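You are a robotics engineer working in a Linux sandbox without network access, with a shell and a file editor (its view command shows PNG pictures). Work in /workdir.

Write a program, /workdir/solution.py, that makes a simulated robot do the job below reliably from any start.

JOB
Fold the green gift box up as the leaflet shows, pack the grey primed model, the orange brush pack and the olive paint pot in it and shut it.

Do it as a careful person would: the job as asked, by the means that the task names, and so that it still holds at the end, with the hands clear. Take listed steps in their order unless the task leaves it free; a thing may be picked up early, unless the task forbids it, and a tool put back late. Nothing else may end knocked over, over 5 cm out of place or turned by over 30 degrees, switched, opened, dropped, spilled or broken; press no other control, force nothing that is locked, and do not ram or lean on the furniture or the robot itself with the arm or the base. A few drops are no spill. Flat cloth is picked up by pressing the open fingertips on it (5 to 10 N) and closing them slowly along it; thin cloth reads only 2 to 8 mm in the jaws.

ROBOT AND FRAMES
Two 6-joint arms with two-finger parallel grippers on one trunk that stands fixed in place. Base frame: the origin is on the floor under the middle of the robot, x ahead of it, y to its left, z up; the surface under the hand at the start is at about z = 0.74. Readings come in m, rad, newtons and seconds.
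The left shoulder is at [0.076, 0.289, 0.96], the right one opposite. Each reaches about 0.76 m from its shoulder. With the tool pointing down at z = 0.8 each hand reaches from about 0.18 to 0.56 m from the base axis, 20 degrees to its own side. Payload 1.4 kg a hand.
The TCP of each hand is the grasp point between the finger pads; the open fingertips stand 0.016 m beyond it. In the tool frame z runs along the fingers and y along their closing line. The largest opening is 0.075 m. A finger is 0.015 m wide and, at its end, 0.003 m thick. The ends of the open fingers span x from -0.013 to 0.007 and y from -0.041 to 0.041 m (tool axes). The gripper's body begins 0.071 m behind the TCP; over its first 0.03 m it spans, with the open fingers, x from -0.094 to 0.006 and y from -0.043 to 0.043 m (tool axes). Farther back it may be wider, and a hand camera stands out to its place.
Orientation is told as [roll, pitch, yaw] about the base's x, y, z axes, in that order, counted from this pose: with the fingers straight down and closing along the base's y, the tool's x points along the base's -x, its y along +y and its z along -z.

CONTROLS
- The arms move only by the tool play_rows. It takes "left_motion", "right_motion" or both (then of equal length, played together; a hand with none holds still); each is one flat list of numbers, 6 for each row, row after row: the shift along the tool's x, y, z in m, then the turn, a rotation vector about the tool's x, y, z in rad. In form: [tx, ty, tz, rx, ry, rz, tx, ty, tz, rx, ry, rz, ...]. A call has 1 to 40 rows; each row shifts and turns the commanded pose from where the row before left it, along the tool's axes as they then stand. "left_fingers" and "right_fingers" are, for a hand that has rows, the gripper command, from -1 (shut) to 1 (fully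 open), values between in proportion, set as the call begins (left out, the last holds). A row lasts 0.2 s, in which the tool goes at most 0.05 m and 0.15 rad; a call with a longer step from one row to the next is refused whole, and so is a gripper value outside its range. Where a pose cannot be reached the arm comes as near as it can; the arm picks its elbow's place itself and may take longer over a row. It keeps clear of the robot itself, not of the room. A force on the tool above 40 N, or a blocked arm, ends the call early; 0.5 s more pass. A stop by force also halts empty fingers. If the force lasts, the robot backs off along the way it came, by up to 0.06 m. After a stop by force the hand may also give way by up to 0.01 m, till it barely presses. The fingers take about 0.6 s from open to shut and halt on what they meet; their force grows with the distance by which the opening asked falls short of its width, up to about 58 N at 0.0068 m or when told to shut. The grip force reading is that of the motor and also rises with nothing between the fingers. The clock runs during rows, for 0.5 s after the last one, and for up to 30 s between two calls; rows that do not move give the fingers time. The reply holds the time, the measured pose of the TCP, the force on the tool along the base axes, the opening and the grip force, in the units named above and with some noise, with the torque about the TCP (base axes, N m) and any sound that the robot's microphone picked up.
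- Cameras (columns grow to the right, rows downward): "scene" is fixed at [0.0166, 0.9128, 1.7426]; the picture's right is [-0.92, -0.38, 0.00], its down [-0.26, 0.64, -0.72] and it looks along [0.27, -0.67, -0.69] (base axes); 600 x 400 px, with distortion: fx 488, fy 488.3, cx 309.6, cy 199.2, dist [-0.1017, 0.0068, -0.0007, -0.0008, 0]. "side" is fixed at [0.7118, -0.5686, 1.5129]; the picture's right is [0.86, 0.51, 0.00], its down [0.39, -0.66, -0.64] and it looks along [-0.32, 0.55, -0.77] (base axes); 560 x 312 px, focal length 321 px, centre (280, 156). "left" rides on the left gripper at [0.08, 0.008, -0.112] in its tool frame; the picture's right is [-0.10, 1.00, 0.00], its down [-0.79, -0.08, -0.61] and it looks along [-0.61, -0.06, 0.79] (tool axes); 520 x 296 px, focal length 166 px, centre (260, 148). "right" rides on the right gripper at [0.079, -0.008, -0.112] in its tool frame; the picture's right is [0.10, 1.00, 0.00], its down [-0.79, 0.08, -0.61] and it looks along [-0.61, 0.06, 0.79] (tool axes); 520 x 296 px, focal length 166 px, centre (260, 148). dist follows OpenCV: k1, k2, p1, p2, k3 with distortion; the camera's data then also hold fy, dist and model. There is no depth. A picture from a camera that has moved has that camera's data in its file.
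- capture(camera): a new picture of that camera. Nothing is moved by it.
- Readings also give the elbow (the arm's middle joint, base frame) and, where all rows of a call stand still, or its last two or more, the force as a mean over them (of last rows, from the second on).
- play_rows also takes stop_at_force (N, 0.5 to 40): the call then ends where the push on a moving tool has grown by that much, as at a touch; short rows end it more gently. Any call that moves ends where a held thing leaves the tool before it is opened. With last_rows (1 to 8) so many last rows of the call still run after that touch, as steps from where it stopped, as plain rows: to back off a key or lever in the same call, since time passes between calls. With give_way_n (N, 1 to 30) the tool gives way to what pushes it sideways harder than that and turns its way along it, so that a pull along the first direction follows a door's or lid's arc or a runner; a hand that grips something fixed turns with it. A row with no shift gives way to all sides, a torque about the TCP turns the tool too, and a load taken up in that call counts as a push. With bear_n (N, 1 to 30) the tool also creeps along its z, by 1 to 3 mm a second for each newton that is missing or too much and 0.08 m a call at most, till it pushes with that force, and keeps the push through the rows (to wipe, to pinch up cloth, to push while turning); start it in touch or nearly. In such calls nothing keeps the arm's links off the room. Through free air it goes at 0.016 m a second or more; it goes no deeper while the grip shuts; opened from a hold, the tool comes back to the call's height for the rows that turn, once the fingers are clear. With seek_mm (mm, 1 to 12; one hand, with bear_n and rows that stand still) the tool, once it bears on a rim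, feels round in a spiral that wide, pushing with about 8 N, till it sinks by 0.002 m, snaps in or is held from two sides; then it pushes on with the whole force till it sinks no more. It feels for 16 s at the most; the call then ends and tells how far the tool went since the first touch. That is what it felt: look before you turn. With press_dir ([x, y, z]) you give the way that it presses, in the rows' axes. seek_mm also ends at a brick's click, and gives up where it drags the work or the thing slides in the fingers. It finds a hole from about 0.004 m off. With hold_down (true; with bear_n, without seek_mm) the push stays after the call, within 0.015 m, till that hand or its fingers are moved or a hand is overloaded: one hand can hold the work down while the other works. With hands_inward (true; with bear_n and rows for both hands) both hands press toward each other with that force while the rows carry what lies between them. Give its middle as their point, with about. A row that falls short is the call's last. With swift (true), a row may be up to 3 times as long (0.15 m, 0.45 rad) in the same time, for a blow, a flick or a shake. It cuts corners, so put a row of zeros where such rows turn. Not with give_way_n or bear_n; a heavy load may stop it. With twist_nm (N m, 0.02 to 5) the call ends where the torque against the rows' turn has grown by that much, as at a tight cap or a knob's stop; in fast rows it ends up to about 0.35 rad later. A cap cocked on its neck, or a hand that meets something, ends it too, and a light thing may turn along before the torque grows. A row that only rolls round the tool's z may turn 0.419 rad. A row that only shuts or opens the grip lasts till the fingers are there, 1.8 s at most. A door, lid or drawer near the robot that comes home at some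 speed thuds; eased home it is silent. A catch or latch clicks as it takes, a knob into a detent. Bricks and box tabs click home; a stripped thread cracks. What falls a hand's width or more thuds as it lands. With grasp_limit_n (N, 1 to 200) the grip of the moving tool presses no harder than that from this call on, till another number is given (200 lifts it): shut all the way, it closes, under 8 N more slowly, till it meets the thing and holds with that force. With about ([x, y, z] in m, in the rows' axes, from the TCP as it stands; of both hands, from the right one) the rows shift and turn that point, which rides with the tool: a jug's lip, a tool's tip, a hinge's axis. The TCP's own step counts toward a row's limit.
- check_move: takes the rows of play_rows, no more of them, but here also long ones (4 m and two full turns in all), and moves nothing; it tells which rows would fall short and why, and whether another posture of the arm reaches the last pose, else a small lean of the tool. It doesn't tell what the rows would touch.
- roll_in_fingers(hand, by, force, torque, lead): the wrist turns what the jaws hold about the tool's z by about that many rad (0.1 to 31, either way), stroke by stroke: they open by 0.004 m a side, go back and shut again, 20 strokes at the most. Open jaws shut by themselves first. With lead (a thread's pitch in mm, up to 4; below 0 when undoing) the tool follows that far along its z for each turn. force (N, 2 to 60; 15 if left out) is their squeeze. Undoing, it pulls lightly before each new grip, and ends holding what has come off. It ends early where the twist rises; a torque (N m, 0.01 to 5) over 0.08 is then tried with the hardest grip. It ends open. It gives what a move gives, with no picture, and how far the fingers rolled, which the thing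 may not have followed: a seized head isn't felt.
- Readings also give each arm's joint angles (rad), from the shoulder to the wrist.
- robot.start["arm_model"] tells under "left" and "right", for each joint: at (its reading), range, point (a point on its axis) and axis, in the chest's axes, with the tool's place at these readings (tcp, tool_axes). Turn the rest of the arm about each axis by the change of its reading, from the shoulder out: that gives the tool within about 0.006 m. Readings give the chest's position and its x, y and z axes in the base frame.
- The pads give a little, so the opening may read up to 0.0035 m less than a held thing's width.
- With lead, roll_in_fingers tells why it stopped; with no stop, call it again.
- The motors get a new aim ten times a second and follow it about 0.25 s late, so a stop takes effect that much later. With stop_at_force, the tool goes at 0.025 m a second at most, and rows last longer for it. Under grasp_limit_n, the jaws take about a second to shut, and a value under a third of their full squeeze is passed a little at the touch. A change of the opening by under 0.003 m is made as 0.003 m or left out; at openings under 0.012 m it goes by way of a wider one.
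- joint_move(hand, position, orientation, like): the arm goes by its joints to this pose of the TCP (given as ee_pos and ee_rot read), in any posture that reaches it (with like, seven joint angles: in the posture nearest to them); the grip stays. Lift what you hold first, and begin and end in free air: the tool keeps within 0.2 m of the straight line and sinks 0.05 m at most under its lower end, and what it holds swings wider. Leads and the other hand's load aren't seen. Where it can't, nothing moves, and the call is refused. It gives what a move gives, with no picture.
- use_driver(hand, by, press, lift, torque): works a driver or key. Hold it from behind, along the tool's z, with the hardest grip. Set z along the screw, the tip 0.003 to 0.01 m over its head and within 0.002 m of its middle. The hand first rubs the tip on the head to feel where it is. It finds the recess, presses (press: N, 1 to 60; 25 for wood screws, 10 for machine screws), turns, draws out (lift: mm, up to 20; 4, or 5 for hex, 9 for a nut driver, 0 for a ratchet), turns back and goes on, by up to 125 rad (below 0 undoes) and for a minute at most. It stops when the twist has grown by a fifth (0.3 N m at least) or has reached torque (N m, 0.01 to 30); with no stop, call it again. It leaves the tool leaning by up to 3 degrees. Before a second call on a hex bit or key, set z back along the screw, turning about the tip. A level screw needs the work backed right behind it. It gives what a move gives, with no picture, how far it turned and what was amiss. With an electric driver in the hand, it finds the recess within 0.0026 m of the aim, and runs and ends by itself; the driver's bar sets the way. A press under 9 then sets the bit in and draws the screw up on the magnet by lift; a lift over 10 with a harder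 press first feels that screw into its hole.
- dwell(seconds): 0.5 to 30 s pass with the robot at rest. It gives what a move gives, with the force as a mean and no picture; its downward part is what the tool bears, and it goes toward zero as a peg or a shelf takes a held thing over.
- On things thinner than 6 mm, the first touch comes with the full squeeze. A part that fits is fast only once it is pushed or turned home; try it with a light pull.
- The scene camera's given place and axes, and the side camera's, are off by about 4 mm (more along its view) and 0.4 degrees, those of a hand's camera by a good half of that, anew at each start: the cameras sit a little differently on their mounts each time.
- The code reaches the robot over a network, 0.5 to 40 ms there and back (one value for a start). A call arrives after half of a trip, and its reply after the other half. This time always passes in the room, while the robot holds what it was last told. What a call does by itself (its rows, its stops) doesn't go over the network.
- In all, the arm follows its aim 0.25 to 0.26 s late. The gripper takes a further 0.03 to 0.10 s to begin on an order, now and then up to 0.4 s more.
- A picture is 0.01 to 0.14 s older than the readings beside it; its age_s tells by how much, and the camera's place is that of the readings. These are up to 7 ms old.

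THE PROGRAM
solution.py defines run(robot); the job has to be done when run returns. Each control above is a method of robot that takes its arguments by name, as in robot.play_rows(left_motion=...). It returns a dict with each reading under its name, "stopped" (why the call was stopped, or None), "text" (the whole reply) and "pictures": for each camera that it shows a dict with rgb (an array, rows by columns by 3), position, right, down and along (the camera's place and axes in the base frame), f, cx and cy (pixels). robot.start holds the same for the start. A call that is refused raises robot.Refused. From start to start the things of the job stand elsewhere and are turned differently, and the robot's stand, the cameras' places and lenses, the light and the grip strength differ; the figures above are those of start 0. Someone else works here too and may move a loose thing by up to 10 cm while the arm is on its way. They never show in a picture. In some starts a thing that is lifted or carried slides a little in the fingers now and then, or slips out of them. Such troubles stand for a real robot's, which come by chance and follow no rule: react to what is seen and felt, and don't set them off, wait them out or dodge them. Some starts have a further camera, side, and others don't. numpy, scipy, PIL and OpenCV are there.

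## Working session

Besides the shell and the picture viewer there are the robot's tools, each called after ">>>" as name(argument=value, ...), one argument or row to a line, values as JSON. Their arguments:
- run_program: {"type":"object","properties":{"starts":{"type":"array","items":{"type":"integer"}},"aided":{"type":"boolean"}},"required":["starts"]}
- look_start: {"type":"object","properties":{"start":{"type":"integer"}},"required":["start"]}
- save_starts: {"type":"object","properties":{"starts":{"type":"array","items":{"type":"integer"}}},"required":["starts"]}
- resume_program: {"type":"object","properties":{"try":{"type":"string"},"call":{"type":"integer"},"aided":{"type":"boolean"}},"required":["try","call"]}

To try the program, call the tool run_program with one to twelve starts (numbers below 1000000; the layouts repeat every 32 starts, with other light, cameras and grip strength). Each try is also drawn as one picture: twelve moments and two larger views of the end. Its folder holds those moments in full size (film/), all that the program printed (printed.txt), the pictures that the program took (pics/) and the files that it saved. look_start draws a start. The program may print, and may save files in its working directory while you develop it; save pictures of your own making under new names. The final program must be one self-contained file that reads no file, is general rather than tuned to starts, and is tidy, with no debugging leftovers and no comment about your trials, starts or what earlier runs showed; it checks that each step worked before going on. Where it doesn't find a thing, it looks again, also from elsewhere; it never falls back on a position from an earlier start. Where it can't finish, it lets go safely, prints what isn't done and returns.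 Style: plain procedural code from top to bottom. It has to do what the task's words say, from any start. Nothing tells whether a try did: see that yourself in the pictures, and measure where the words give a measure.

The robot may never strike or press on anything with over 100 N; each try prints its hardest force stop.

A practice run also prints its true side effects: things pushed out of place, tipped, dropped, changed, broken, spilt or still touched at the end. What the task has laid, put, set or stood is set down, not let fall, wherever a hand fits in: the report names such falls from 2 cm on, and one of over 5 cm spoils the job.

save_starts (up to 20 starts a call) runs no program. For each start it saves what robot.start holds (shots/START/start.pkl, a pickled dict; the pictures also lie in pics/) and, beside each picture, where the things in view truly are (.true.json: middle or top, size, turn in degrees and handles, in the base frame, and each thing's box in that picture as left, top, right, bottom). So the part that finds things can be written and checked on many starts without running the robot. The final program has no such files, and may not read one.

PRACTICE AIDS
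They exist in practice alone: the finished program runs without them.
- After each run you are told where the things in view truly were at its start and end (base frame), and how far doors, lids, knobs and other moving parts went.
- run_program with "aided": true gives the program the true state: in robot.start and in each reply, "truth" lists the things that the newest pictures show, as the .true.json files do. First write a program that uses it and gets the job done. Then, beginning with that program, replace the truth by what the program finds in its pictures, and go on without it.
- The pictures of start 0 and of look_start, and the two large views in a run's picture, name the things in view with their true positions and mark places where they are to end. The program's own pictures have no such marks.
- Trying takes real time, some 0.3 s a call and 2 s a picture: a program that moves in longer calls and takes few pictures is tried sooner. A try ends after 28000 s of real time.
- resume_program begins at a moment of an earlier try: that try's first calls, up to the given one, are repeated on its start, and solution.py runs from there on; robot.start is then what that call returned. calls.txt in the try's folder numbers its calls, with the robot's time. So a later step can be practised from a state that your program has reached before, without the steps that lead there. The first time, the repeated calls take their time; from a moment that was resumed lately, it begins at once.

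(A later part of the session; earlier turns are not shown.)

>>> run_program(
  starts=[29,36,37,39,40,41,43,46,47,48,50,53],
  aided=true,
)

```text
start 29: the program ran to its end; ended at 1454 s after 715 calls; force stops 0; side effects: none; picture: runs/122_start29/film.png
truly, at the start (base frame, m): green gift box middle [0.458, 0.079, 0.741], turned 1.0 degrees; grey primed model middle [0.489, -0.271, 0.757], turned -101.0 degrees; green gift box inside top [0.458, 0.081, 0.743], turned 1.0 degrees; orange brush pack middle [0.387, -0.167, 0.75], turned 24.0 degrees; olive paint pot middle [0.551, -0.167, 0.756], turned -37.0 degrees; green gift box left side middle [0.342, 0.076, 0.741], turned to 0.0 degrees (shut 90.0, open 0.0); green gift box left back ear middle [0.34, 0.177, 0.741], turned to 0.0 degrees (shut 90.0, open 0.0); green gift box left front ear middle [0.345, -0.026, 0.741], turned to -0.0 degrees (shut 90.0, open 0.0); green gift box back wall middle [0.456, 0.18, 0.741], turned to -0.0 degrees (shut 90.0, open 0.0); green gift box front wall middle [0.461, -0.022, 0.741], turned to -0.0 degrees (shut 90.0, open 0.0); green gift box left lid wing middle [0.348, 0.277, 0.741], turned to 0.0 degrees (shut 90.0, open 0.0); green gift box wall top middle [0.461, -0.05, 0.741], turned to -0.0 degrees (shut 90.0, open 0.0); green gift box inner wall middle [0.462, -0.077, 0.741], turned to 0.0 degrees (shut 90.0, open 0.0); green gift box lid middle [0.454, 0.276, 0.741], turned to 0.0 degrees (shut 90.0, open 0.0); green gift box right side middle [0.575, 0.082, 0.741], turned to 0.0 degrees (shut 90.0, open 0.0); green gift box right back ear middle [0.572, 0.182, 0.741], turned to 0.0 degrees (shut 90.0, open 0.0)
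truly, at the end (base frame, m): green gift box middle [0.417, 0.034, 0.741], turned 16.0 degrees; grey primed model middle [0.417, 0.067, 0.76], turned -75.0 degrees; green gift box inside top [0.417, 0.036, 0.743], turned 16.0 degrees; orange brush pack middle [0.404, 0.0, 0.753], turned 15.0 degrees; olive paint pot middle [0.475, 0.027, 0.759], turned 19.0 degrees; green gift box left front ear middle [0.378, -0.053, 0.765], turned to 89.6 degrees (shut 90.0, open 0.0); green gift box wall top middle [0.437, -0.037, 0.791], turned to 88.6 degrees (shut 90.0, open 0.0); green gift box left side middle [0.33, 0.009, 0.766], turned to 91.5 degrees (shut 90.0, open 0.0); green gift box left lid wing middle [0.332, 0.015, 0.769], turned to 89.3 degrees (shut 90.0, open 0.0); green gift box back wall middle [0.396, 0.109, 0.766], turned to 87.6 degrees (shut 90.0, open 0.0); green gift box left back ear middle [0.336, 0.087, 0.765], turned to 89.5 degrees (shut 90.0, open 0.0); green gift box front wall middle [0.438, -0.04, 0.766], turned to 89.4 degrees (shut 90.0, open 0.0); green gift box inner wall middle [0.436, -0.033, 0.767], turned to 90.6 degrees (shut 90.0, open 0.0); green gift box lid middle [0.415, 0.041, 0.787], turned to 94.9 degrees (shut 90.0, open 0.0); green gift box lid flap middle [0.435, -0.028, 0.764], turned to 84.8 degrees (shut 90.0, open 0.0); green gift box right back ear middle [0.459, 0.122, 0.766], turned to 89.4 degrees (shut 90.0, open 0.0)
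truly, parts that move: green gift box left side turns from 90 (shut) to 0 (open) degrees: 0 at the start, 0 to 160.3 on the way, 91.5 at the end; green gift box left back ear turns from 90 (shut) to 0 (open) degrees: 0 at the start, -71.5 to 148.8 on the way, 89.5 at the end; green gift box left front ear turns from 90 (shut) to 0 (open) degrees: -0 at the start, -71.1 to 129.8 on the way, 89.6 at the end; green gift box back wall turns from 90 (shut) to 0 (open) degrees: -0 at the start, -3.1 to 90.5 on the way, 87.6 at the end; green gift box front wall turns from 90 (shut) to 0 (open) degrees: -0 at the start, -5.3 to 90.5 on the way, 89.4 at the end; green gift box left lid wing turns from 90 (shut) to 0 (open) degrees: 0 at the start, 0 to 149.5 on the way, 89.3 at the end; green gift box wall top turns from 90 (shut) to 0 (open) degrees: -0 at the start, -2.7 to 90.1 on the way, 88.6 at the end; green gift box inner wall turns from 90 (shut) to 0 (open) degrees: 0 at the start, -1.6 to 110 on the way, 90.6 at the end
gave up shut_box the hands do not reach the box as they must box 0.421 0.041 17 off [4.2 7.4 0.8] NB=86(90) FB=85(89) FW=89 BW=86 LID=94 NW=90 FWi=92(89) FL=65(85) wt89

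start 36: the program ran to its end; ended at 1523 s after 747 calls; force stops 0; side effects: none; picture: runs/122_start36/film.png
truly, at the start (base frame, m): green gift box middle [0.422, 0.357, 0.741], turned 8.0 degrees; grey primed model middle [0.43, 0.028, 0.757], turned 180.0 degrees; green gift box inside top [0.422, 0.358, 0.743], turned 8.0 degrees; orange brush pack middle [0.55, 0.131, 0.75], turned -157.0 degrees; olive paint pot middle [0.358, -0.064, 0.756], turned 136.0 degrees; green gift box left side middle [0.307, 0.341, 0.741], turned to 0.0 degrees (shut 90.0, open 0.0); green gift box left front ear middle [0.32, 0.24, 0.741], turned to -0.0 degrees (shut 90.0, open 0.0); green gift box left back ear middle [0.293, 0.441, 0.741], turned to 0.0 degrees (shut 90.0, open 0.0); green gift box front wall middle [0.435, 0.256, 0.741], turned to -0.0 degrees (shut 90.0, open 0.0); green gift box wall top middle [0.439, 0.229, 0.741], turned to -0.0 degrees (shut 90.0, open 0.0); green gift box inner wall middle [0.443, 0.201, 0.741], turned to -0.0 degrees (shut 90.0, open 0.0); green gift box back wall middle [0.408, 0.457, 0.741], turned to -0.0 degrees (shut 90.0, open 0.0); green gift box left lid wing middle [0.29, 0.541, 0.741], turned to 0.0 degrees (shut 90.0, open 0.0); green gift box right side middle [0.537, 0.372, 0.741], turned to 0.0 degrees (shut 90.0, open 0.0); green gift box right front ear middle [0.55, 0.27, 0.741], turned to -0.0 degrees (shut 90.0, open 0.0); green gift box lid middle [0.396, 0.552, 0.741], turned to 0.0 degrees (shut 90.0, open 0.0)
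truly, at the end (base frame, m): green gift box middle [0.426, 0.038, 0.741], turned 17.0 degrees; grey primed model middle [0.421, 0.07, 0.76], turned 106.0 degrees; green gift box inside top [0.426, 0.04, 0.743], turned 17.0 degrees; orange brush pack middle [0.418, 0.007, 0.753], turned -164.0 degrees; olive paint pot middle [0.49, 0.03, 0.759], turned 75.0 degrees; green gift box left front ear middle [0.388, -0.05, 0.766], turned to 89.6 degrees (shut 90.0, open 0.0); green gift box wall top middle [0.447, -0.032, 0.791], turned to 88.0 degrees (shut 90.0, open 0.0); green gift box left side middle [0.339, 0.012, 0.766], turned to 90.4 degrees (shut 90.0, open 0.0); green gift box left lid wing middle [0.341, 0.018, 0.768], turned to 89.4 degrees (shut 90.0, open 0.0); green gift box back wall middle [0.404, 0.113, 0.766], turned to 87.6 degrees (shut 90.0, open 0.0); green gift box left back ear middle [0.344, 0.09, 0.766], turned to 89.5 degrees (shut 90.0, open 0.0); green gift box inner wall middle [0.446, -0.029, 0.767], turned to 91.2 degrees (shut 90.0, open 0.0); green gift box front wall middle [0.448, -0.036, 0.766], turned to 89.4 degrees (shut 90.0, open 0.0); green gift box lid middle [0.424, 0.045, 0.787], turned to 95.0 degrees (shut 90.0, open 0.0); green gift box lid flap middle [0.445, -0.024, 0.764], turned to 84.6 degrees (shut 90.0, open 0.0); green gift box right back ear middle [0.467, 0.127, 0.766], turned to 89.4 degrees (shut 90.0, open 0.0)
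truly, parts that move: green gift box left side turns from 90 (shut) to 0 (open) degrees: 0 at the start, 0 to 158.8 on the way, 90.4 at the end; green gift box left front ear turns from 90 (shut) to 0 (open) degrees: -0 at the start, -65.6 to 130.2 on the way, 89.6 at the end; green gift box left back ear turns from 90 (shut) to 0 (open) degrees: 0 at the start, -66 to 149.6 on the way, 89.5 at the end; green gift box front wall turns from 90 (shut) to 0 (open) degrees: -0 at the start, -5.1 to 90.5 on the way, 89.4 at the end; green gift box wall top turns from 90 (shut) to 0 (open) degrees: -0 at the start, -0.5 to 89.8 on the way, 88 at the end; green gift box inner wall turns from 90 (shut) to 0 (open) degrees: -0 at the start, -3.6 to 111.4 on the way, 91.2 at the end; green gift box back wall turns from 90 (shut) to 0 (open) degrees: -0 at the start, -1.8 to 90.5 on the way, 87.6 at the end; green gift box left lid wing turns from 90 (shut) to 0 (open) degrees: 0 at the start, 0 to 149.6 on the way, 89.4 at the end
gave up shut_box the hands do not reach the box as they must box 0.420 0.043 18 off [-6.2  4.8  0.6] NB=86(90) FB=85(89) FW=89 BW=86 LID=94 NW=91 FWi=91 FL=66(85) wt88

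start 37: the program ran to its end; ended at 1031 s after 461 calls; force stops 0; side effects: none; picture: runs/122_start37/film.png
truly, at the start (base frame, m): green gift box middle [0.513, 0.112, 0.741], turned 11.0 degrees; grey primed model middle [0.557, -0.183, 0.757], turned 149.0 degrees; green gift box inside top [0.513, 0.113, 0.743], turned 11.0 degrees; orange brush pack middle [0.39, -0.261, 0.75], turned 174.0 degrees; olive paint pot middle [0.437, -0.161, 0.756], turned -77.0 degrees; green gift box left side middle [0.399, 0.089, 0.741], turned to 0.0 degrees (shut 90.0, open 0.0); green gift box left back ear middle [0.38, 0.188, 0.741], turned to 0.0 degrees (shut 90.0, open 0.0); green gift box left front ear middle [0.419, -0.011, 0.741], turned to -0.0 degrees (shut 90.0, open 0.0); green gift box left lid wing middle [0.371, 0.288, 0.741], turned to 0.0 degrees (shut 90.0, open 0.0); green gift box back wall middle [0.494, 0.211, 0.741], turned to -0.0 degrees (shut 90.0, open 0.0); green gift box front wall middle [0.533, 0.012, 0.741], turned to -0.0 degrees (shut 90.0, open 0.0); green gift box wall top middle [0.538, -0.015, 0.741], turned to -0.0 degrees (shut 90.0, open 0.0); green gift box lid middle [0.475, 0.305, 0.741], turned to 0.0 degrees (shut 90.0, open 0.0); green gift box inner wall middle [0.543, -0.042, 0.741], turned to -0.0 degrees (shut 90.0, open 0.0); green gift box right side middle [0.627, 0.134, 0.741], turned to 0.0 degrees (shut 90.0, open 0.0); green gift box right back ear middle [0.607, 0.233, 0.741], turned to 0.0 degrees (shut 90.0, open 0.0)
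truly, at the end (base frame, m): green gift box middle [0.4, 0.036, 0.742], turned -7.0 degrees; grey primed model middle [0.494, -0.32, 0.757], turned 149.0 degrees; green gift box inside top [0.4, 0.038, 0.743], turned -7.0 degrees; orange brush pack middle [0.39, -0.261, 0.75], turned 174.0 degrees; olive paint pot middle [0.384, -0.342, 0.756], turned -77.0 degrees; green gift box left front ear middle [0.307, -0.034, 0.778], turned to 75.0 degrees (shut 90.0, open 0.0); green gift box left back ear middle [0.324, 0.12, 0.778], turned to 88.2 degrees (shut 90.0, open 0.0); green gift box left lid wing middle [0.318, 0.248, 0.742], turned to 0.1 degrees (shut 90.0, open 0.0); green gift box left side middle [0.294, 0.049, 0.761], turned to 52.5 degrees (shut 90.0, open 0.0); green gift box front wall middle [0.388, -0.064, 0.742], turned to 0.0 degrees (shut 90.0, open 0.0); green gift box lid middle [0.422, 0.232, 0.741], turned to 0.0 degrees (shut 90.0, open 0.0); green gift box right front ear middle [0.455, -0.05, 0.768], turned to 76.7 degrees (shut 90.0, open 0.0); green gift box wall top middle [0.385, -0.092, 0.742], turned to -0.1 degrees (shut 90.0, open 0.0); green gift box inner wall middle [0.382, -0.119, 0.742], turned to 0.1 degrees (shut 90.0, open 0.0); green gift box back wall middle [0.412, 0.137, 0.742], turned to -0.0 degrees (shut 90.0, open 0.0); green gift box lid flap middle [0.433, 0.323, 0.742], turned to 0.2 degrees (shut 90.0, open 0.0)
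truly, parts that move: green gift box left side turns from 90 (shut) to 0 (open) degrees: 0 at the start, 0 to 122.6 on the way, 52.5 at the end; green gift box left back ear turns from 90 (shut) to 0 (open) degrees: 0 at the start, 0 to 147.5 on the way, 88.2 at the end; green gift box left front ear turns from 90 (shut) to 0 (open) degrees: -0 at the start, -0 to 126.7 on the way, 75 at the end; green gift box left lid wing turns from 90 (shut) to 0 (open) degrees: 0 at the start, 0 to 0.1 on the way, 0.1 at the end; green gift box back wall turns from 90 (shut) to 0 (open) degrees: -0 at the start, -4.2 to -0 on the way, -0 at the end; green gift box front wall turns from 90 (shut) to 0 (open) degrees: -0 at the start, -1.7 to 1.7 on the way, 0 at the end; green gift box wall top turns from 90 (shut) to 0 (open) degrees: -0 at the start, -0.2 to 0.9 on the way, -0.1 at the end; green gift box lid turns from 90 (shut) to 0 (open) degrees: 0 at the start, -0.9 to 4.3 on the way, 0 at the end
gave up fold_front could not fold the front wall box 0.403 0.042 -5 off [3.2 6.2 1.7] NS=53 FS=86 NF=77 FF=78 NB=86 FB=88 wt0

start 39: the program ran to its end; ended at 1442 s after 662 calls; force stops 0; side effects: none; picture: runs/122_start39/film.png
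truly, at the start (base frame, m): green gift box middle [0.38, 0.164, 0.741], turned 3.0 degrees; grey primed model middle [0.405, -0.061, 0.757], turned 140.0 degrees; green gift box inside top [0.38, 0.166, 0.743], turned 3.0 degrees; orange brush pack middle [0.253, -0.059, 0.75], turned 142.0 degrees; olive paint pot middle [0.504, -0.087, 0.756], turned 144.0 degrees; green gift box back wall middle [0.375, 0.265, 0.741], turned to -0.0 degrees (shut 90.0, open 0.0); green gift box left back ear middle [0.259, 0.259, 0.741], turned to 0.0 degrees (shut 90.0, open 0.0); green gift box left side middle [0.264, 0.158, 0.741], turned to 0.0 degrees (shut 90.0, open 0.0); green gift box lid middle [0.37, 0.361, 0.741], turned to 0.0 degrees (shut 90.0, open 0.0); green gift box left lid wing middle [0.264, 0.359, 0.741], turned to 0.0 degrees (shut 90.0, open 0.0); green gift box inner wall middle [0.388, 0.008, 0.741], turned to 0.0 degrees (shut 90.0, open 0.0); green gift box right back ear middle [0.491, 0.271, 0.741], turned to 0.0 degrees (shut 90.0, open 0.0); green gift box front wall middle [0.385, 0.063, 0.741], turned to -0.0 degrees (shut 90.0, open 0.0); green gift box wall top middle [0.387, 0.035, 0.741], turned to -0.0 degrees (shut 90.0, open 0.0); green gift box left front ear middle [0.269, 0.056, 0.741], turned to -0.0 degrees (shut 90.0, open 0.0); green gift box right side middle [0.496, 0.17, 0.741], turned to 0.0 degrees (shut 90.0, open 0.0)
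truly, at the end (base frame, m): green gift box middle [0.426, 0.046, 0.741], turned 28.0 degrees; grey primed model middle [0.421, -0.26, 0.757], turned 124.0 degrees; green gift box inside top [0.426, 0.047, 0.743], turned 28.0 degrees; orange brush pack middle [0.29, -0.277, 0.75], turned 122.0 degrees; olive paint pot middle [0.526, -0.267, 0.756], turned 138.0 degrees; green gift box lid flap middle [0.305, 0.275, 0.829], turned to 59.9 degrees (shut 90.0, open 0.0); green gift box lid middle [0.338, 0.213, 0.784], turned to -0.3 degrees (shut 90.0, open 0.0); green gift box left lid wing middle [0.262, 0.169, 0.803], turned to 89.7 degrees (shut 90.0, open 0.0); green gift box right lid wing middle [0.416, 0.251, 0.803], turned to 90.1 degrees (shut 90.0, open 0.0); green gift box left side middle [0.346, 0.003, 0.766], turned to 89.9 degrees (shut 90.0, open 0.0); green gift box left front ear middle [0.406, -0.048, 0.766], turned to 89.6 degrees (shut 90.0, open 0.0); green gift box wall top middle [0.461, -0.019, 0.791], turned to 88.6 degrees (shut 90.0, open 0.0); green gift box left back ear middle [0.335, 0.081, 0.766], turned to 88.1 degrees (shut 90.0, open 0.0); green gift box inner wall middle [0.459, -0.016, 0.767], turned to 90.6 degrees (shut 90.0, open 0.0); green gift box front wall middle [0.462, -0.022, 0.766], turned to 89.4 degrees (shut 90.0, open 0.0); green gift box back wall middle [0.38, 0.134, 0.75], turned to 20.8 degrees (shut 90.0, open 0.0)
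truly, parts that move: green gift box back wall turns from 90 (shut) to 0 (open) degrees: -0 at the start, -2.8 to 38 on the way, 20.8 at the end; green gift box left back ear turns from 90 (shut) to 0 (open) degrees: 0 at the start, -36 to 147.9 on the way, 88.1 at the end; green gift box left side turns from 90 (shut) to 0 (open) degrees: 0 at the start, 0 to 150 on the way, 89.9 at the end; green gift box lid turns from 90 (shut) to 0 (open) degrees: 0 at the start, -3.2 to 10.5 on the way, -0.3 at the end; green gift box left lid wing turns from 90 (shut) to 0 (open) degrees: 0 at the start, 0 to 150 on the way, 89.7 at the end; green gift box inner wall turns from 90 (shut) to 0 (open) degrees: 0 at the start, -3.8 to 109.6 on the way, 90.6 at the end; green gift box right back ear turns from 90 (shut) to 0 (open) degrees: 0 at the start, -27.8 to 147.7 on the way, 87.9 at the end; green gift box front wall turns from 90 (shut) to 0 (open) degrees: -0 at the start, -4.3 to 90.5 on the way, 89.4 at the end
gave up pack_items could not lock the inner wall box 0.408 0.034 25 off [-17.5 -12.2  -2.7] NB=86(88) FB=86 FW=89 BW=20 LID=1 NW=90 FWi=91 FL=55(60) wt89

start 40: the program ran to its end; ended at 1646 s after 816 calls; force stops 0; side effects: none; picture: runs/122_start40/film.png
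truly, at the start (base frame, m): green gift box middle [0.514, 0.098, 0.741], turned 15.0 degrees; grey primed model middle [0.717, -0.205, 0.757], turned -115.0 degrees; green gift box inside top [0.514, 0.099, 0.743], turned 15.0 degrees; orange brush pack middle [0.448, -0.133, 0.75], turned 1.0 degrees; olive paint pot middle [0.573, -0.126, 0.756], turned -100.0 degrees; green gift box left back ear middle [0.376, 0.164, 0.741], turned to 0.0 degrees (shut 90.0, open 0.0); green gift box left side middle [0.402, 0.067, 0.741], turned to 0.0 degrees (shut 90.0, open 0.0); green gift box left lid wing middle [0.359, 0.263, 0.741], turned to 0.0 degrees (shut 90.0, open 0.0); green gift box left front ear middle [0.429, -0.032, 0.741], turned to -0.0 degrees (shut 90.0, open 0.0); green gift box back wall middle [0.487, 0.195, 0.741], turned to -0.0 degrees (shut 90.0, open 0.0); green gift box lid middle [0.462, 0.288, 0.741], turned to 0.0 degrees (shut 90.0, open 0.0); green gift box inner wall middle [0.555, -0.053, 0.741], turned to 0.0 degrees (shut 90.0, open 0.0); green gift box wall top middle [0.548, -0.027, 0.741], turned to -0.0 degrees (shut 90.0, open 0.0); green gift box front wall middle [0.541, 0.0, 0.741], turned to -0.0 degrees (shut 90.0, open 0.0); green gift box lid flap middle [0.438, 0.376, 0.741], turned to 0.0 degrees (shut 90.0, open 0.0); green gift box right back ear middle [0.599, 0.225, 0.741], turned to 0.0 degrees (shut 90.0, open 0.0)
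truly, at the end (base frame, m): green gift box middle [0.441, 0.023, 0.741], turned 19.0 degrees; grey primed model middle [0.434, 0.055, 0.76], turned -70.0 degrees; orange brush pack middle [0.432, -0.009, 0.753], turned 18.0 degrees; blue box lid middle [0.536, -0.595, 0.757], turned -90.0 degrees; green gift box back wall middle [0.415, 0.096, 0.766], turned to 87.6 degrees (shut 90.0, open 0.0); green gift box left back ear middle [0.357, 0.071, 0.765], turned to 89.5 degrees (shut 90.0, open 0.0); green gift box right back ear middle [0.477, 0.114, 0.766], turned to 89.4 degrees (shut 90.0, open 0.0)
truly, parts that move: green gift box left back ear turns from 90 (shut) to 0 (open) degrees: 0 at the start, -71.5 to 148.5 on the way, 89.5 at the end; green gift box left side turns from 90 (shut) to 0 (open) degrees: 0 at the start, 0 to 160.2 on the way, 91.5 at the end; green gift box left lid wing turns from 90 (shut) to 0 (open) degrees: 0 at the start, 0 to 149.8 on the way, 89.2 at the end; green gift box left front ear turns from 90 (shut) to 0 (open) degrees: -0 at the start, -71.1 to 129.8 on the way, 89.6 at the end; green gift box back wall turns from 90 (shut) to 0 (open) degrees: -0 at the start, -2.3 to 90.5 on the way, 87.6 at the end; green gift box lid turns from 90 (shut) to 0 (open) degrees: 0 at the start, -2.4 to 95.1 on the way, 95 at the end; green gift box inner wall turns from 90 (shut) to 0 (open) degrees: 0 at the start, -3.4 to 111.4 on the way, 90.9 at the end; green gift box wall top turns from 90 (shut) to 0 (open) degrees: -0 at the start, -0.5 to 90 on the way, 88.3 at the end
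done shut_box 816 box 0.445 0.018 19 off [ 4.1 -5.   0.2] NB=85(90) FB=84(89) FW=89 BW=86 LID=94 NW=90 FWi=91 FL=88(85) wt88

start 41: the program ran to its end; ended at 1403 s after 680 calls; force stops 0; side effects: none; picture: runs/122_start41/film.png
truly, at the start (base frame, m): green gift box middle [0.431, 0.228, 0.741], turned 12.0 degrees; grey primed model middle [0.388, -0.024, 0.757], turned -131.0 degrees; green gift box inside top [0.43, 0.23, 0.743], turned 12.0 degrees; orange brush pack middle [0.456, -0.162, 0.75], turned 36.0 degrees; olive paint pot middle [0.283, 0.035, 0.756], turned 63.0 degrees; green gift box left side middle [0.317, 0.205, 0.741], turned to 0.0 degrees (shut 90.0, open 0.0); green gift box left front ear middle [0.338, 0.104, 0.741], turned to -0.0 degrees (shut 90.0, open 0.0); green gift box left back ear middle [0.296, 0.303, 0.741], turned to 0.0 degrees (shut 90.0, open 0.0); green gift box front wall middle [0.451, 0.129, 0.741], turned to -0.0 degrees (shut 90.0, open 0.0); green gift box wall top middle [0.457, 0.102, 0.741], turned to -0.0 degrees (shut 90.0, open 0.0); green gift box inner wall middle [0.463, 0.075, 0.741], turned to -0.0 degrees (shut 90.0, open 0.0); green gift box back wall middle [0.41, 0.328, 0.741], turned to -0.0 degrees (shut 90.0, open 0.0); green gift box left lid wing middle [0.286, 0.403, 0.741], turned to 0.0 degrees (shut 90.0, open 0.0); green gift box right side middle [0.544, 0.252, 0.741], turned to 0.0 degrees (shut 90.0, open 0.0); green gift box right front ear middle [0.565, 0.152, 0.741], turned to -0.0 degrees (shut 90.0, open 0.0); green gift box lid middle [0.39, 0.422, 0.741], turned to 0.0 degrees (shut 90.0, open 0.0)
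truly, at the end (base frame, m): green gift box middle [0.406, 0.029, 0.741], turned 23.0 degrees; grey primed model middle [0.399, 0.061, 0.76], turned -67.0 degrees; green gift box inside top [0.405, 0.031, 0.743], turned 23.0 degrees; orange brush pack middle [0.4, -0.005, 0.753], turned 22.0 degrees; olive paint pot middle [0.47, 0.029, 0.759], turned 149.0 degrees; blue box lid middle [0.436, -0.445, 0.757], turned -90.0 degrees; green gift box back wall middle [0.376, 0.101, 0.766], turned to 87.6 degrees (shut 90.0, open 0.0); green gift box right back ear middle [0.436, 0.122, 0.766], turned to 89.4 degrees (shut 90.0, open 0.0); green gift box left back ear middle [0.319, 0.072, 0.765], turned to 89.5 degrees (shut 90.0, open 0.0); green gift box left front ear middle [0.377, -0.062, 0.765], turned to 89.6 degrees (shut 90.0, open 0.0)
truly, parts that move: green gift box left side turns from 90 (shut) to 0 (open) degrees: 0 at the start, 0 to 160.7 on the way, 91.5 at the end; green gift box left front ear turns from 90 (shut) to 0 (open) degrees: -0 at the start, -72.7 to 129.9 on the way, 89.6 at the end; green gift box left back ear turns from 90 (shut) to 0 (open) degrees: 0 at the start, -73.1 to 150 on the way, 89.5 at the end; green gift box front wall turns from 90 (shut) to 0 (open) degrees: -0 at the start, -4.7 to 90.5 on the way, 89.5 at the end; green gift box wall top turns from 90 (shut) to 0 (open) degrees: -0 at the start, -1.3 to 96.4 on the way, 92 at the end; green gift box inner wall turns from 90 (shut) to 0 (open) degrees: -0 at the start, -3.1 to 109.3 on the way, 88.3 at the end; green gift box back wall turns from 90 (shut) to 0 (open) degrees: -0 at the start, -3.1 to 90.5 on the way, 87.6 at the end; green gift box left lid wing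 turns from 90 (shut) to 0 (open) degrees: 0 at the start, 0 to 149.1 on the way, 88.8 at the end
done shut_box 680 box 0.405 0.039 24 off [-1.1  9.5  1.4] NB=92(90) FB=100(89) FW=86(90) BW=86 LID=95 NW=91 FWi=91 FL=88(83) wt92

start 43: the program ran to its end; ended at 1754 s after 861 calls; force stops 0; side effects: none; picture: runs/122_start43/film.png
truly, at the start (base frame, m): green gift box middle [0.366, 0.139, 0.741], turned 11.0 degrees; grey primed model middle [0.558, -0.133, 0.757], turned -138.0 degrees; green gift box inside top [0.366, 0.14, 0.743], turned 11.0 degrees; orange brush pack middle [0.289, -0.173, 0.75], turned -138.0 degrees; olive paint pot middle [0.384, -0.155, 0.756], turned 176.0 degrees; green gift box left side middle [0.252, 0.116, 0.741], turned to 0.0 degrees (shut 90.0, open 0.0); green gift box left back ear middle [0.233, 0.215, 0.741], turned to 0.0 degrees (shut 90.0, open 0.0); green gift box back wall middle [0.347, 0.238, 0.741], turned to -0.0 degrees (shut 90.0, open 0.0); green gift box front wall middle [0.386, 0.039, 0.741], turned to -0.0 degrees (shut 90.0, open 0.0); green gift box left front ear middle [0.272, 0.016, 0.741], turned to -0.0 degrees (shut 90.0, open 0.0); green gift box wall top middle [0.391, 0.012, 0.741], turned to -0.0 degrees (shut 90.0, open 0.0); green gift box inner wall middle [0.397, -0.015, 0.741], turned to 0.0 degrees (shut 90.0, open 0.0); green gift box right side middle [0.48, 0.161, 0.741], turned to 0.0 degrees (shut 90.0, open 0.0); green gift box right back ear middle [0.461, 0.26, 0.741], turned to 0.0 degrees (shut 90.0, open 0.0); green gift box lid middle [0.328, 0.332, 0.741], turned to 0.0 degrees (shut 90.0, open 0.0); green gift box left lid wing middle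 [0.224, 0.315, 0.741], turned to 0.0 degrees (shut 90.0, open 0.0)
truly, at the end (base frame, m): green gift box middle [0.425, 0.03, 0.741], turned 16.0 degrees; grey primed model middle [0.424, 0.063, 0.76], turned -74.0 degrees; green gift box inside top [0.425, 0.032, 0.743], turned 16.0 degrees; orange brush pack middle [0.412, -0.002, 0.753], turned -164.0 degrees; olive paint pot middle [0.483, 0.023, 0.759], turned -145.0 degrees; blue box lid middle [0.386, -0.595, 0.757], turned -90.0 degrees; green gift box back wall middle [0.404, 0.105, 0.766], turned to 87.6 degrees (shut 90.0, open 0.0); green gift box left back ear middle [0.344, 0.084, 0.766], turned to 89.4 degrees (shut 90.0, open 0.0); green gift box right back ear middle [0.467, 0.118, 0.766], turned to 89.4 degrees (shut 90.0, open 0.0)
truly, parts that move: green gift box left side turns from 90 (shut) to 0 (open) degrees: 0 at the start, 0 to 148.8 on the way, 89.7 at the end; green gift box left back ear turns from 90 (shut) to 0 (open) degrees: 0 at the start, -31 to 148.2 on the way, 89.4 at the end; green gift box back wall turns from 90 (shut) to 0 (open) degrees: -0 at the start, -2.7 to 90.5 on the way, 87.6 at the end; green gift box front wall turns from 90 (shut) to 0 (open) degrees: -0 at the start, -6.3 to 90.5 on the way, 89.4 at the end; green gift box left front ear turns from 90 (shut) to 0 (open) degrees: -0 at the start, -30.5 to 129.1 on the way, 89.6 at the end; green gift box wall top turns from 90 (shut) to 0 (open) degrees: -0 at the start, -0.7 to 89.7 on the way, 87.9 at the end; green gift box inner wall turns from 90 (shut) to 0 (open) degrees: 0 at the start, -3.4 to 111 on the way, 91.3 at the end; green gift box right side turns from 90 (shut) to 0 (open) degrees: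 0 at the start, 0 to 148.1 on the way, 89.7 at the end
done shut_box 861 box 0.424 0.040 17 off [-0.6  9.9  1.3] NB=86(89) FB=86(89) FW=89 BW=88 LID=92 NW=91 FWi=90 FL=88(85) wt88

start 46: the program ran to its end; ended at 1614 s after 808 calls; force stops 1, the hardest at 40 N; side effects: none; picture: runs/122_start46/film.png
truly, at the start (base frame, m): green gift box middle [0.399, 0.133, 0.741], turned -2.0 degrees; grey primed model middle [0.487, -0.157, 0.757], turned 97.0 degrees; green gift box inside top [0.399, 0.135, 0.743], turned -2.0 degrees; orange brush pack middle [0.34, -0.144, 0.75], turned -150.0 degrees; olive paint pot middle [0.601, -0.147, 0.756], turned -45.0 degrees; green gift box left side middle [0.283, 0.137, 0.741], turned to 0.0 degrees (shut 90.0, open 0.0); green gift box back wall middle [0.402, 0.235, 0.741], turned to -0.0 degrees (shut 90.0, open 0.0); green gift box left back ear middle [0.286, 0.238, 0.741], turned to 0.0 degrees (shut 90.0, open 0.0); green gift box front wall middle [0.396, 0.032, 0.741], turned to -0.0 degrees (shut 90.0, open 0.0); green gift box left front ear middle [0.28, 0.035, 0.741], turned to -0.0 degrees (shut 90.0, open 0.0); green gift box right side middle [0.515, 0.13, 0.741], turned to 0.0 degrees (shut 90.0, open 0.0); green gift box wall top middle [0.395, 0.004, 0.741], turned to -0.0 degrees (shut 90.0, open 0.0); green gift box right back ear middle [0.518, 0.23, 0.741], turned to 0.0 degrees (shut 90.0, open 0.0); green gift box lid middle [0.405, 0.331, 0.741], turned to 0.0 degrees (shut 90.0, open 0.0); green gift box inner wall middle [0.394, -0.023, 0.741], turned to -0.0 degrees (shut 90.0, open 0.0); green gift box left lid wing middle [0.3, 0.337, 0.741], turned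 to 0.0 degrees (shut 90.0, open 0.0)
truly, at the end (base frame, m): green gift box middle [0.416, 0.027, 0.741], turned 15.0 degrees; grey primed model middle [0.415, 0.057, 0.76], turned 104.0 degrees; green gift box inside top [0.416, 0.029, 0.743], turned 15.0 degrees; orange brush pack middle [0.409, -0.006, 0.753], turned -165.0 degrees; olive paint pot middle [0.489, 0.02, 0.759], turned -28.0 degrees; green gift box left front ear middle [0.376, -0.06, 0.765], turned to 89.6 degrees (shut 90.0, open 0.0); green gift box wall top middle [0.436, -0.044, 0.791], turned to 88.9 degrees (shut 90.0, open 0.0); green gift box left side middle [0.329, 0.003, 0.766], turned to 91.5 degrees (shut 90.0, open 0.0); green gift box left lid wing middle [0.331, 0.008, 0.768], turned to 89.2 degrees (shut 90.0, open 0.0); green gift box back wall middle [0.396, 0.102, 0.766], turned to 87.6 degrees (shut 90.0, open 0.0); green gift box left back ear middle [0.336, 0.081, 0.765], turned to 89.5 degrees (shut 90.0, open 0.0); green gift box front wall middle [0.437, -0.047, 0.766], turned to 89.4 degrees (shut 90.0, open 0.0); green gift box inner wall middle [0.435, -0.04, 0.767], turned to 90.3 degrees (shut 90.0, open 0.0); green gift box lid middle [0.415, 0.034, 0.787], turned to 95.0 degrees (shut 90.0, open 0.0); green gift box lid flap middle [0.434, -0.036, 0.764], turned to 84.6 degrees (shut 90.0, open 0.0); green gift box right back ear middle [0.459, 0.115, 0.766], turned to 89.4 degrees (shut 90.0, open 0.0)
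truly, parts that move: green gift box left side turns from 90 (shut) to 0 (open) degrees: 0 at the start, 0 to 160.2 on the way, 91.5 at the end; green gift box back wall turns from 90 (shut) to 0 (open) degrees: -0 at the start, -3.7 to 90.5 on the way, 87.6 at the end; green gift box left back ear turns from 90 (shut) to 0 (open) degrees: 0 at the start, -71.5 to 148.6 on the way, 89.5 at the end; green gift box front wall turns from 90 (shut) to 0 (open) degrees: -0 at the start, -5 to 90.5 on the way, 89.4 at the end; green gift box left front ear turns from 90 (shut) to 0 (open) degrees: -0 at the start, -71.1 to 131.2 on the way, 89.6 at the end; green gift box right side turns from 90 (shut) to 0 (open) degrees: 0 at the start, 0 to 146.9 on the way, 89.7 at the end; green gift box wall top turns from 90 (shut) to 0 (open) degrees: -0 at the start, -0.6 to 90.9 on the way, 88.9 at the end; green gift box right back ear turns from 90 (shut) to 0 (open) degrees: 0 at the start, -25.7 to 148 on the way, 89.4 at the end
gave up shut_box the hands do not reach the box as they must box 0.417 0.040 17 off [ 1.2 13.   2. ] NB=86(90) FB=85(89) FW=89 BW=87 LID=94 NW=90 FWi=92 FL=66(85) wt89

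start 47: the program ran to its end; ended at 1554 s after 755 calls; force stops 0; side effects: none; picture: runs/122_start47/film.png
truly, at the start (base frame, m): green gift box middle [0.475, 0.05, 0.741], turned -3.0 degrees; grey primed model middle [0.676, -0.161, 0.757], turned 5.0 degrees; green gift box inside top [0.475, 0.052, 0.743], turned -3.0 degrees; orange brush pack middle [0.481, -0.255, 0.75], turned -38.0 degrees; olive paint pot middle [0.44, -0.171, 0.756], turned -47.0 degrees; green gift box left side middle [0.359, 0.057, 0.741], turned to 0.0 degrees (shut 90.0, open 0.0); green gift box left front ear middle [0.353, -0.045, 0.741], turned to -0.0 degrees (shut 90.0, open 0.0); green gift box left back ear middle [0.365, 0.158, 0.741], turned to 0.0 degrees (shut 90.0, open 0.0); green gift box inner wall middle [0.466, -0.106, 0.741], turned to -0.0 degrees (shut 90.0, open 0.0); green gift box wall top middle [0.468, -0.079, 0.741], turned to -0.0 degrees (shut 90.0, open 0.0); green gift box front wall middle [0.469, -0.051, 0.741], turned to -0.0 degrees (shut 90.0, open 0.0); green gift box back wall middle [0.481, 0.152, 0.741], turned to -0.0 degrees (shut 90.0, open 0.0); green gift box left lid wing middle [0.382, 0.257, 0.741], turned to 0.0 degrees (shut 90.0, open 0.0); green gift box lid middle [0.487, 0.247, 0.741], turned to 0.0 degrees (shut 90.0, open 0.0); green gift box right front ear middle [0.585, -0.059, 0.741], turned to -0.0 degrees (shut 90.0, open 0.0); green gift box right side middle [0.591, 0.043, 0.741], turned to 0.0 degrees (shut 90.0, open 0.0)
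truly, at the end (base frame, m): green gift box middle [0.437, 0.015, 0.741], turned 16.0 degrees; grey primed model middle [0.431, 0.047, 0.76], turned 106.0 degrees; green gift box inside top [0.437, 0.016, 0.743], turned 16.0 degrees; orange brush pack middle [0.43, -0.017, 0.753], turned 14.0 degrees; olive paint pot middle [0.496, 0.005, 0.759], turned 10.0 degrees; green gift box back wall middle [0.416, 0.09, 0.766], turned to 87.6 degrees (shut 90.0, open 0.0); green gift box left back ear middle [0.357, 0.069, 0.765], turned to 89.5 degrees (shut 90.0, open 0.0); blue box lid middle [0.536, -0.645, 0.757], turned -90.0 degrees; green gift box left front ear middle [0.398, -0.072, 0.765], turned to 89.6 degrees (shut 90.0, open 0.0); green gift box right back ear middle [0.479, 0.103, 0.766], turned to 89.4 degrees (shut 90.0, open 0.0)
truly, parts that move: green gift box left side turns from 90 (shut) to 0 (open) degrees: 0 at the start, 0 to 160.9 on the way, 91.5 at the end; green gift box left front ear turns from 90 (shut) to 0 (open) degrees: -0 at the start, -73.2 to 130 on the way, 89.6 at the end; green gift box left back ear turns from 90 (shut) to 0 (open) degrees: 0 at the start, -73.6 to 149.8 on the way, 89.5 at the end; green gift box inner wall turns from 90 (shut) to 0 (open) degrees: -0 at the start, -2.9 to 109.6 on the way, 87 at the end; green gift box wall top turns from 90 (shut) to 0 (open) degrees: -0 at the start, -0.9 to 96.6 on the way, 92.1 at the end; green gift box front wall turns from 90 (shut) to 0 (open) degrees: -0 at the start, -6.3 to 90.5 on the way, 89.4 at the end; green gift box back wall turns from 90 (shut) to 0 (open) degrees: -0 at the start, -1.8 to 90.5 on the way, 87.6 at the end; green gift box left lid wing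 turns from 90 (shut) to 0 (open) degrees: 0 at the start, 0 to 148.7 on the way, 88.5 at the end
done shut_box 755 box 0.442 0.022 17 off [4.9 7.  1.1] NB=86(90) FB=86(89) FW=89 BW=88 LID=92(95) NW=90 FWi=91(88) FL=88(85) wt92

start 48: the program ran to its end; ended at 1544 s after 756 calls; force stops 0; side effects: none; picture: runs/122_start48/film.png
truly, at the start (base frame, m): green gift box middle [0.415, 0.201, 0.741], turned 1.0 degrees; grey primed model middle [0.441, -0.044, 0.757], turned 165.0 degrees; green gift box inside top [0.415, 0.202, 0.743], turned 1.0 degrees; orange brush pack middle [0.454, -0.161, 0.75], turned -162.0 degrees; olive paint pot middle [0.298, -0.052, 0.756], turned 105.0 degrees; green gift box left side middle [0.299, 0.198, 0.741], turned to 0.0 degrees (shut 90.0, open 0.0); green gift box left front ear middle [0.301, 0.096, 0.741], turned to -0.0 degrees (shut 90.0, open 0.0); green gift box left back ear middle [0.297, 0.299, 0.741], turned to 0.0 degrees (shut 90.0, open 0.0); green gift box front wall middle [0.417, 0.099, 0.741], turned to -0.0 degrees (shut 90.0, open 0.0); green gift box wall top middle [0.417, 0.071, 0.741], turned to -0.0 degrees (shut 90.0, open 0.0); green gift box inner wall middle [0.418, 0.044, 0.741], turned to -0.0 degrees (shut 90.0, open 0.0); green gift box back wall middle [0.413, 0.302, 0.741], turned to -0.0 degrees (shut 90.0, open 0.0); green gift box left lid wing middle [0.305, 0.399, 0.741], turned to 0.0 degrees (shut 90.0, open 0.0); green gift box right side middle [0.531, 0.203, 0.741], turned to 0.0 degrees (shut 90.0, open 0.0); green gift box right front ear middle [0.533, 0.101, 0.741], turned to -0.0 degrees (shut 90.0, open 0.0); green gift box lid middle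 [0.411, 0.398, 0.741], turned to 0.0 degrees (shut 90.0, open 0.0)
truly, at the end (base frame, m): green gift box middle [0.419, 0.048, 0.741], turned 18.0 degrees; grey primed model middle [0.411, 0.08, 0.76], turned 108.0 degrees; green gift box inside top [0.418, 0.049, 0.743], turned 18.0 degrees; orange brush pack middle [0.407, 0.015, 0.753], turned -163.0 degrees; olive paint pot middle [0.482, 0.042, 0.759], turned 163.0 degrees; blue box lid middle [0.386, -0.495, 0.757], turned -90.0 degrees; green gift box back wall middle [0.395, 0.122, 0.766], turned to 87.5 degrees (shut 90.0, open 0.0); green gift box left back ear middle [0.336, 0.098, 0.766], turned to 89.5 degrees (shut 90.0, open 0.0); green gift box right back ear middle [0.458, 0.137, 0.766], turned to 89.4 degrees (shut 90.0, open 0.0); green gift box lid middle [0.417, 0.054, 0.788], turned to 94.5 degrees (shut 90.0, open 0.0)
truly, parts that move: green gift box left side turns from 90 (shut) to 0 (open) degrees: 0 at the start, 0 to 153.1 on the way, 90.3 at the end; green gift box left front ear turns from 90 (shut) to 0 (open) degrees: -0 at the start, -46.9 to 130.2 on the way, 89.6 at the end; green gift box left back ear turns from 90 (shut) to 0 (open) degrees: 0 at the start, -47.4 to 148.7 on the way, 89.5 at the end; green gift box front wall turns from 90 (shut) to 0 (open) degrees: -0 at the start, -5.9 to 90.5 on the way, 89.4 at the end; green gift box wall top turns from 90 (shut) to 0 (open) degrees: -0 at the start, -0.2 to 91.2 on the way, 90.1 at the end; green gift box inner wall turns from 90 (shut) to 0 (open) degrees: -0 at the start, -3.6 to 110.3 on the way, 89.1 at the end; green gift box back wall turns from 90 (shut) to 0 (open) degrees: -0 at the start, -1.6 to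 90.5 on the way, 87.5 at the end; green gift box left lid wing turns from 90 (shut) to 0 (open) degrees: 0 at the start, 0 to 149.9 on the way, 89.3 at the end
done shut_box 756 box 0.422 0.043 17 off [ 2.8 -5.4 -0.9] NB=86(90) FB=86(89) FW=89 BW=106(88) LID=73(94) NW=90 FWi=91 FL=93(85) wt90

start 50: the program ran to its end; ended at 1543 s after 770 calls; force stops 0; side effects: none; picture: runs/122_start50/film.png
truly, at the start (base frame, m): green gift box middle [0.532, 0.242, 0.741], turned 45.0 degrees; grey primed model middle [0.384, -0.063, 0.757], turned -175.0 degrees; green gift box inside top [0.531, 0.243, 0.743], turned 45.0 degrees; orange brush pack middle [0.406, -0.237, 0.75], turned 107.0 degrees; olive paint pot middle [0.489, -0.144, 0.756], turned -125.0 degrees; green gift box left back ear middle [0.379, 0.231, 0.741], turned to 0.0 degrees (shut 90.0, open 0.0); green gift box left side middle [0.45, 0.16, 0.741], turned to 0.0 degrees (shut 90.0, open 0.0); green gift box left lid wing middle [0.316, 0.309, 0.741], turned to 0.0 degrees (shut 90.0, open 0.0); green gift box left front ear middle [0.523, 0.088, 0.741], turned to -0.0 degrees (shut 90.0, open 0.0); green gift box back wall middle [0.461, 0.314, 0.741], turned to -0.0 degrees (shut 90.0, open 0.0); blue box lid middle [0.536, -0.545, 0.757], turned -90.0 degrees; green gift box lid middle [0.393, 0.382, 0.741], turned to -0.0 degrees (shut 90.0, open 0.0); green gift box front wall middle [0.604, 0.17, 0.741], turned to -0.0 degrees (shut 90.0, open 0.0); green gift box lid flap middle [0.328, 0.446, 0.741], turned to 0.0 degrees (shut 90.0, open 0.0); green gift box wall top middle [0.624, 0.151, 0.741], turned to -0.0 degrees (shut 90.0, open 0.0); green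 gift box inner wall middle [0.643, 0.131, 0.741], turned to -0.0 degrees (shut 90.0, open 0.0)
truly, at the end (base frame, m): green gift box middle [0.433, 0.02, 0.741], turned 17.0 degrees; grey primed model middle [0.437, 0.054, 0.76], turned 107.0 degrees; green gift box inside top [0.432, 0.022, 0.743], turned 17.0 degrees; orange brush pack middle [0.467, 0.001, 0.753], turned 17.0 degrees; olive paint pot middle [0.391, -0.021, 0.759], turned -105.0 degrees; blue box lid middle [0.536, -0.545, 0.757], turned -90.0 degrees; green gift box back wall middle [0.411, 0.094, 0.766], turned to 87.6 degrees (shut 90.0, open 0.0); green gift box left back ear middle [0.351, 0.072, 0.765], turned to 89.5 degrees (shut 90.0, open 0.0); green gift box left front ear middle [0.395, -0.068, 0.765], turned to 89.6 degrees (shut 90.0, open 0.0); green gift box right back ear middle [0.473, 0.109, 0.766], turned to 89.4 degrees (shut 90.0, open 0.0)
truly, parts that move: green gift box left back ear turns from 90 (shut) to 0 (open) degrees: 0 at the start, -74.8 to 149.5 on the way, 89.5 at the end; green gift box left side turns from 90 (shut) to 0 (open) degrees: 0 at the start, 0 to 161.3 on the way, 91.4 at the end; green gift box left lid wing turns from 90 (shut) to 0 (open) degrees: 0 at the start, 0 to 149.7 on the way, 89.2 at the end; green gift box left front ear turns from 90 (shut) to 0 (open) degrees: -0 at the start, -74.4 to 130.5 on the way, 89.6 at the end; green gift box back wall turns from 90 (shut) to 0 (open) degrees: -0 at the start, -2.9 to 90.5 on the way, 87.6 at the end; green gift box lid turns from 90 (shut) to 0 (open) degrees: -0 at the start, -3.7 to 95.1 on the way, 95 at the end; green gift box front wall turns from 90 (shut) to 0 (open) degrees: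 -0 at the start, -6.7 to 90.5 on the way, 89.5 at the end; green gift box lid flap turns from 90 (shut) to 0 (open) degrees: 0 at the start, -0.9 to 118.1 on the way, 84 at the end
done shut_box 770 box 0.441 0.019 17 off [ 8.  -0.8  0.1] NB=95(90) FB=86(89) FW=90 BW=88 LID=92(95) NW=90 FWi=91 FL=88(84) wt93

start 53: the program ran to its end; ended at 1445 s after 717 calls; force stops 0; side effects: none; picture: runs/122_start53/film.png
truly, at the start (base frame, m): green gift box middle [0.387, 0.108, 0.741], turned 37.0 degrees; grey primed model middle [0.607, -0.233, 0.757], turned 91.0 degrees; green gift box inside top [0.386, 0.11, 0.743], turned 37.0 degrees; orange brush pack middle [0.307, -0.242, 0.75], turned -102.0 degrees; olive paint pot middle [0.4, -0.198, 0.756], turned 37.0 degrees; green gift box left side middle [0.294, 0.038, 0.741], turned to 0.0 degrees (shut 90.0, open 0.0); green gift box left back ear middle [0.233, 0.118, 0.741], turned to 0.0 degrees (shut 90.0, open 0.0); green gift box back wall middle [0.325, 0.189, 0.741], turned to -0.0 degrees (shut 90.0, open 0.0); green gift box front wall middle [0.448, 0.028, 0.741], turned to -0.0 degrees (shut 90.0, open 0.0); green gift box left front ear middle [0.356, -0.043, 0.741], turned to -0.0 degrees (shut 90.0, open 0.0); green gift box left lid wing middle [0.181, 0.204, 0.741], turned to 0.0 degrees (shut 90.0, open 0.0); green gift box lid middle [0.267, 0.265, 0.741], turned to -0.0 degrees (shut 90.0, open 0.0); green gift box right side middle [0.479, 0.179, 0.741], turned to 0.0 degrees (shut 90.0, open 0.0); green gift box wall top middle [0.465, 0.005, 0.741], turned to -0.0 degrees (shut 90.0, open 0.0); green gift box right back ear middle [0.418, 0.259, 0.741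], turned to 0.0 degrees (shut 90.0, open 0.0); green gift box inner wall middle [0.481, -0.016, 0.741], turned to -0.0 degrees (shut 90.0, open 0.0)
truly, at the end (base frame, m): green gift box middle [0.413, 0.011, 0.741], turned 10.0 degrees; green gift box inside top [0.413, 0.013, 0.743], turned 10.0 degrees; olive paint pot middle [0.472, -0.005, 0.759], turned 68.0 degrees; blue box lid middle [0.436, -0.595, 0.757], turned -90.0 degrees; green gift box left back ear middle [0.338, 0.073, 0.765], turned to 89.5 degrees (shut 90.0, open 0.0); green gift box back wall middle [0.4, 0.088, 0.766], turned to 87.6 degrees (shut 90.0, open 0.0); green gift box left front ear middle [0.364, -0.072, 0.765], turned to 89.6 degrees (shut 90.0, open 0.0); green gift box right back ear middle [0.464, 0.094, 0.766], turned to 89.4 degrees (shut 90.0, open 0.0); green gift box wall top middle [0.425, -0.061, 0.791], turned to 90.4 degrees (shut 90.0, open 0.0)
truly, parts that move: green gift box left side turns from 90 (shut) to 0 (open) degrees: 0 at the start, 0 to 161 on the way, 91.2 at the end; green gift box left back ear turns from 90 (shut) to 0 (open) degrees: 0 at the start, -73.9 to 149.6 on the way, 89.5 at the end; green gift box back wall turns from 90 (shut) to 0 (open) degrees: -0 at the start, -2.9 to 90.5 on the way, 87.6 at the end; green gift box front wall turns from 90 (shut) to 0 (open) degrees: -0 at the start, -6.1 to 90.5 on the way, 89.4 at the end; green gift box left front ear turns from 90 (shut) to 0 (open) degrees: -0 at the start, -73.5 to 130.7 on the way, 89.6 at the end; green gift box left lid wing turns from 90 (shut) to 0 (open) degrees: 0 at the start, 0 to 149.1 on the way, 89 at the end; green gift box lid turns from 90 (shut) to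 0 (open) degrees: -0 at the start, -1.7 to 95 on the way, 94.6 at the end; green gift box right side turns from 90 (shut) to 0 (open) degrees: 0 at the start, 0 to 149.2 on the way, 89.7 at the end
done shut_box 717 box 0.422 0.017 11 off [9.1 6.2 0.9] NB=85(90) FB=86(89) FW=89 BW=88 LID=93 NW=89 FWi=91 FL=88(85) wt90
```

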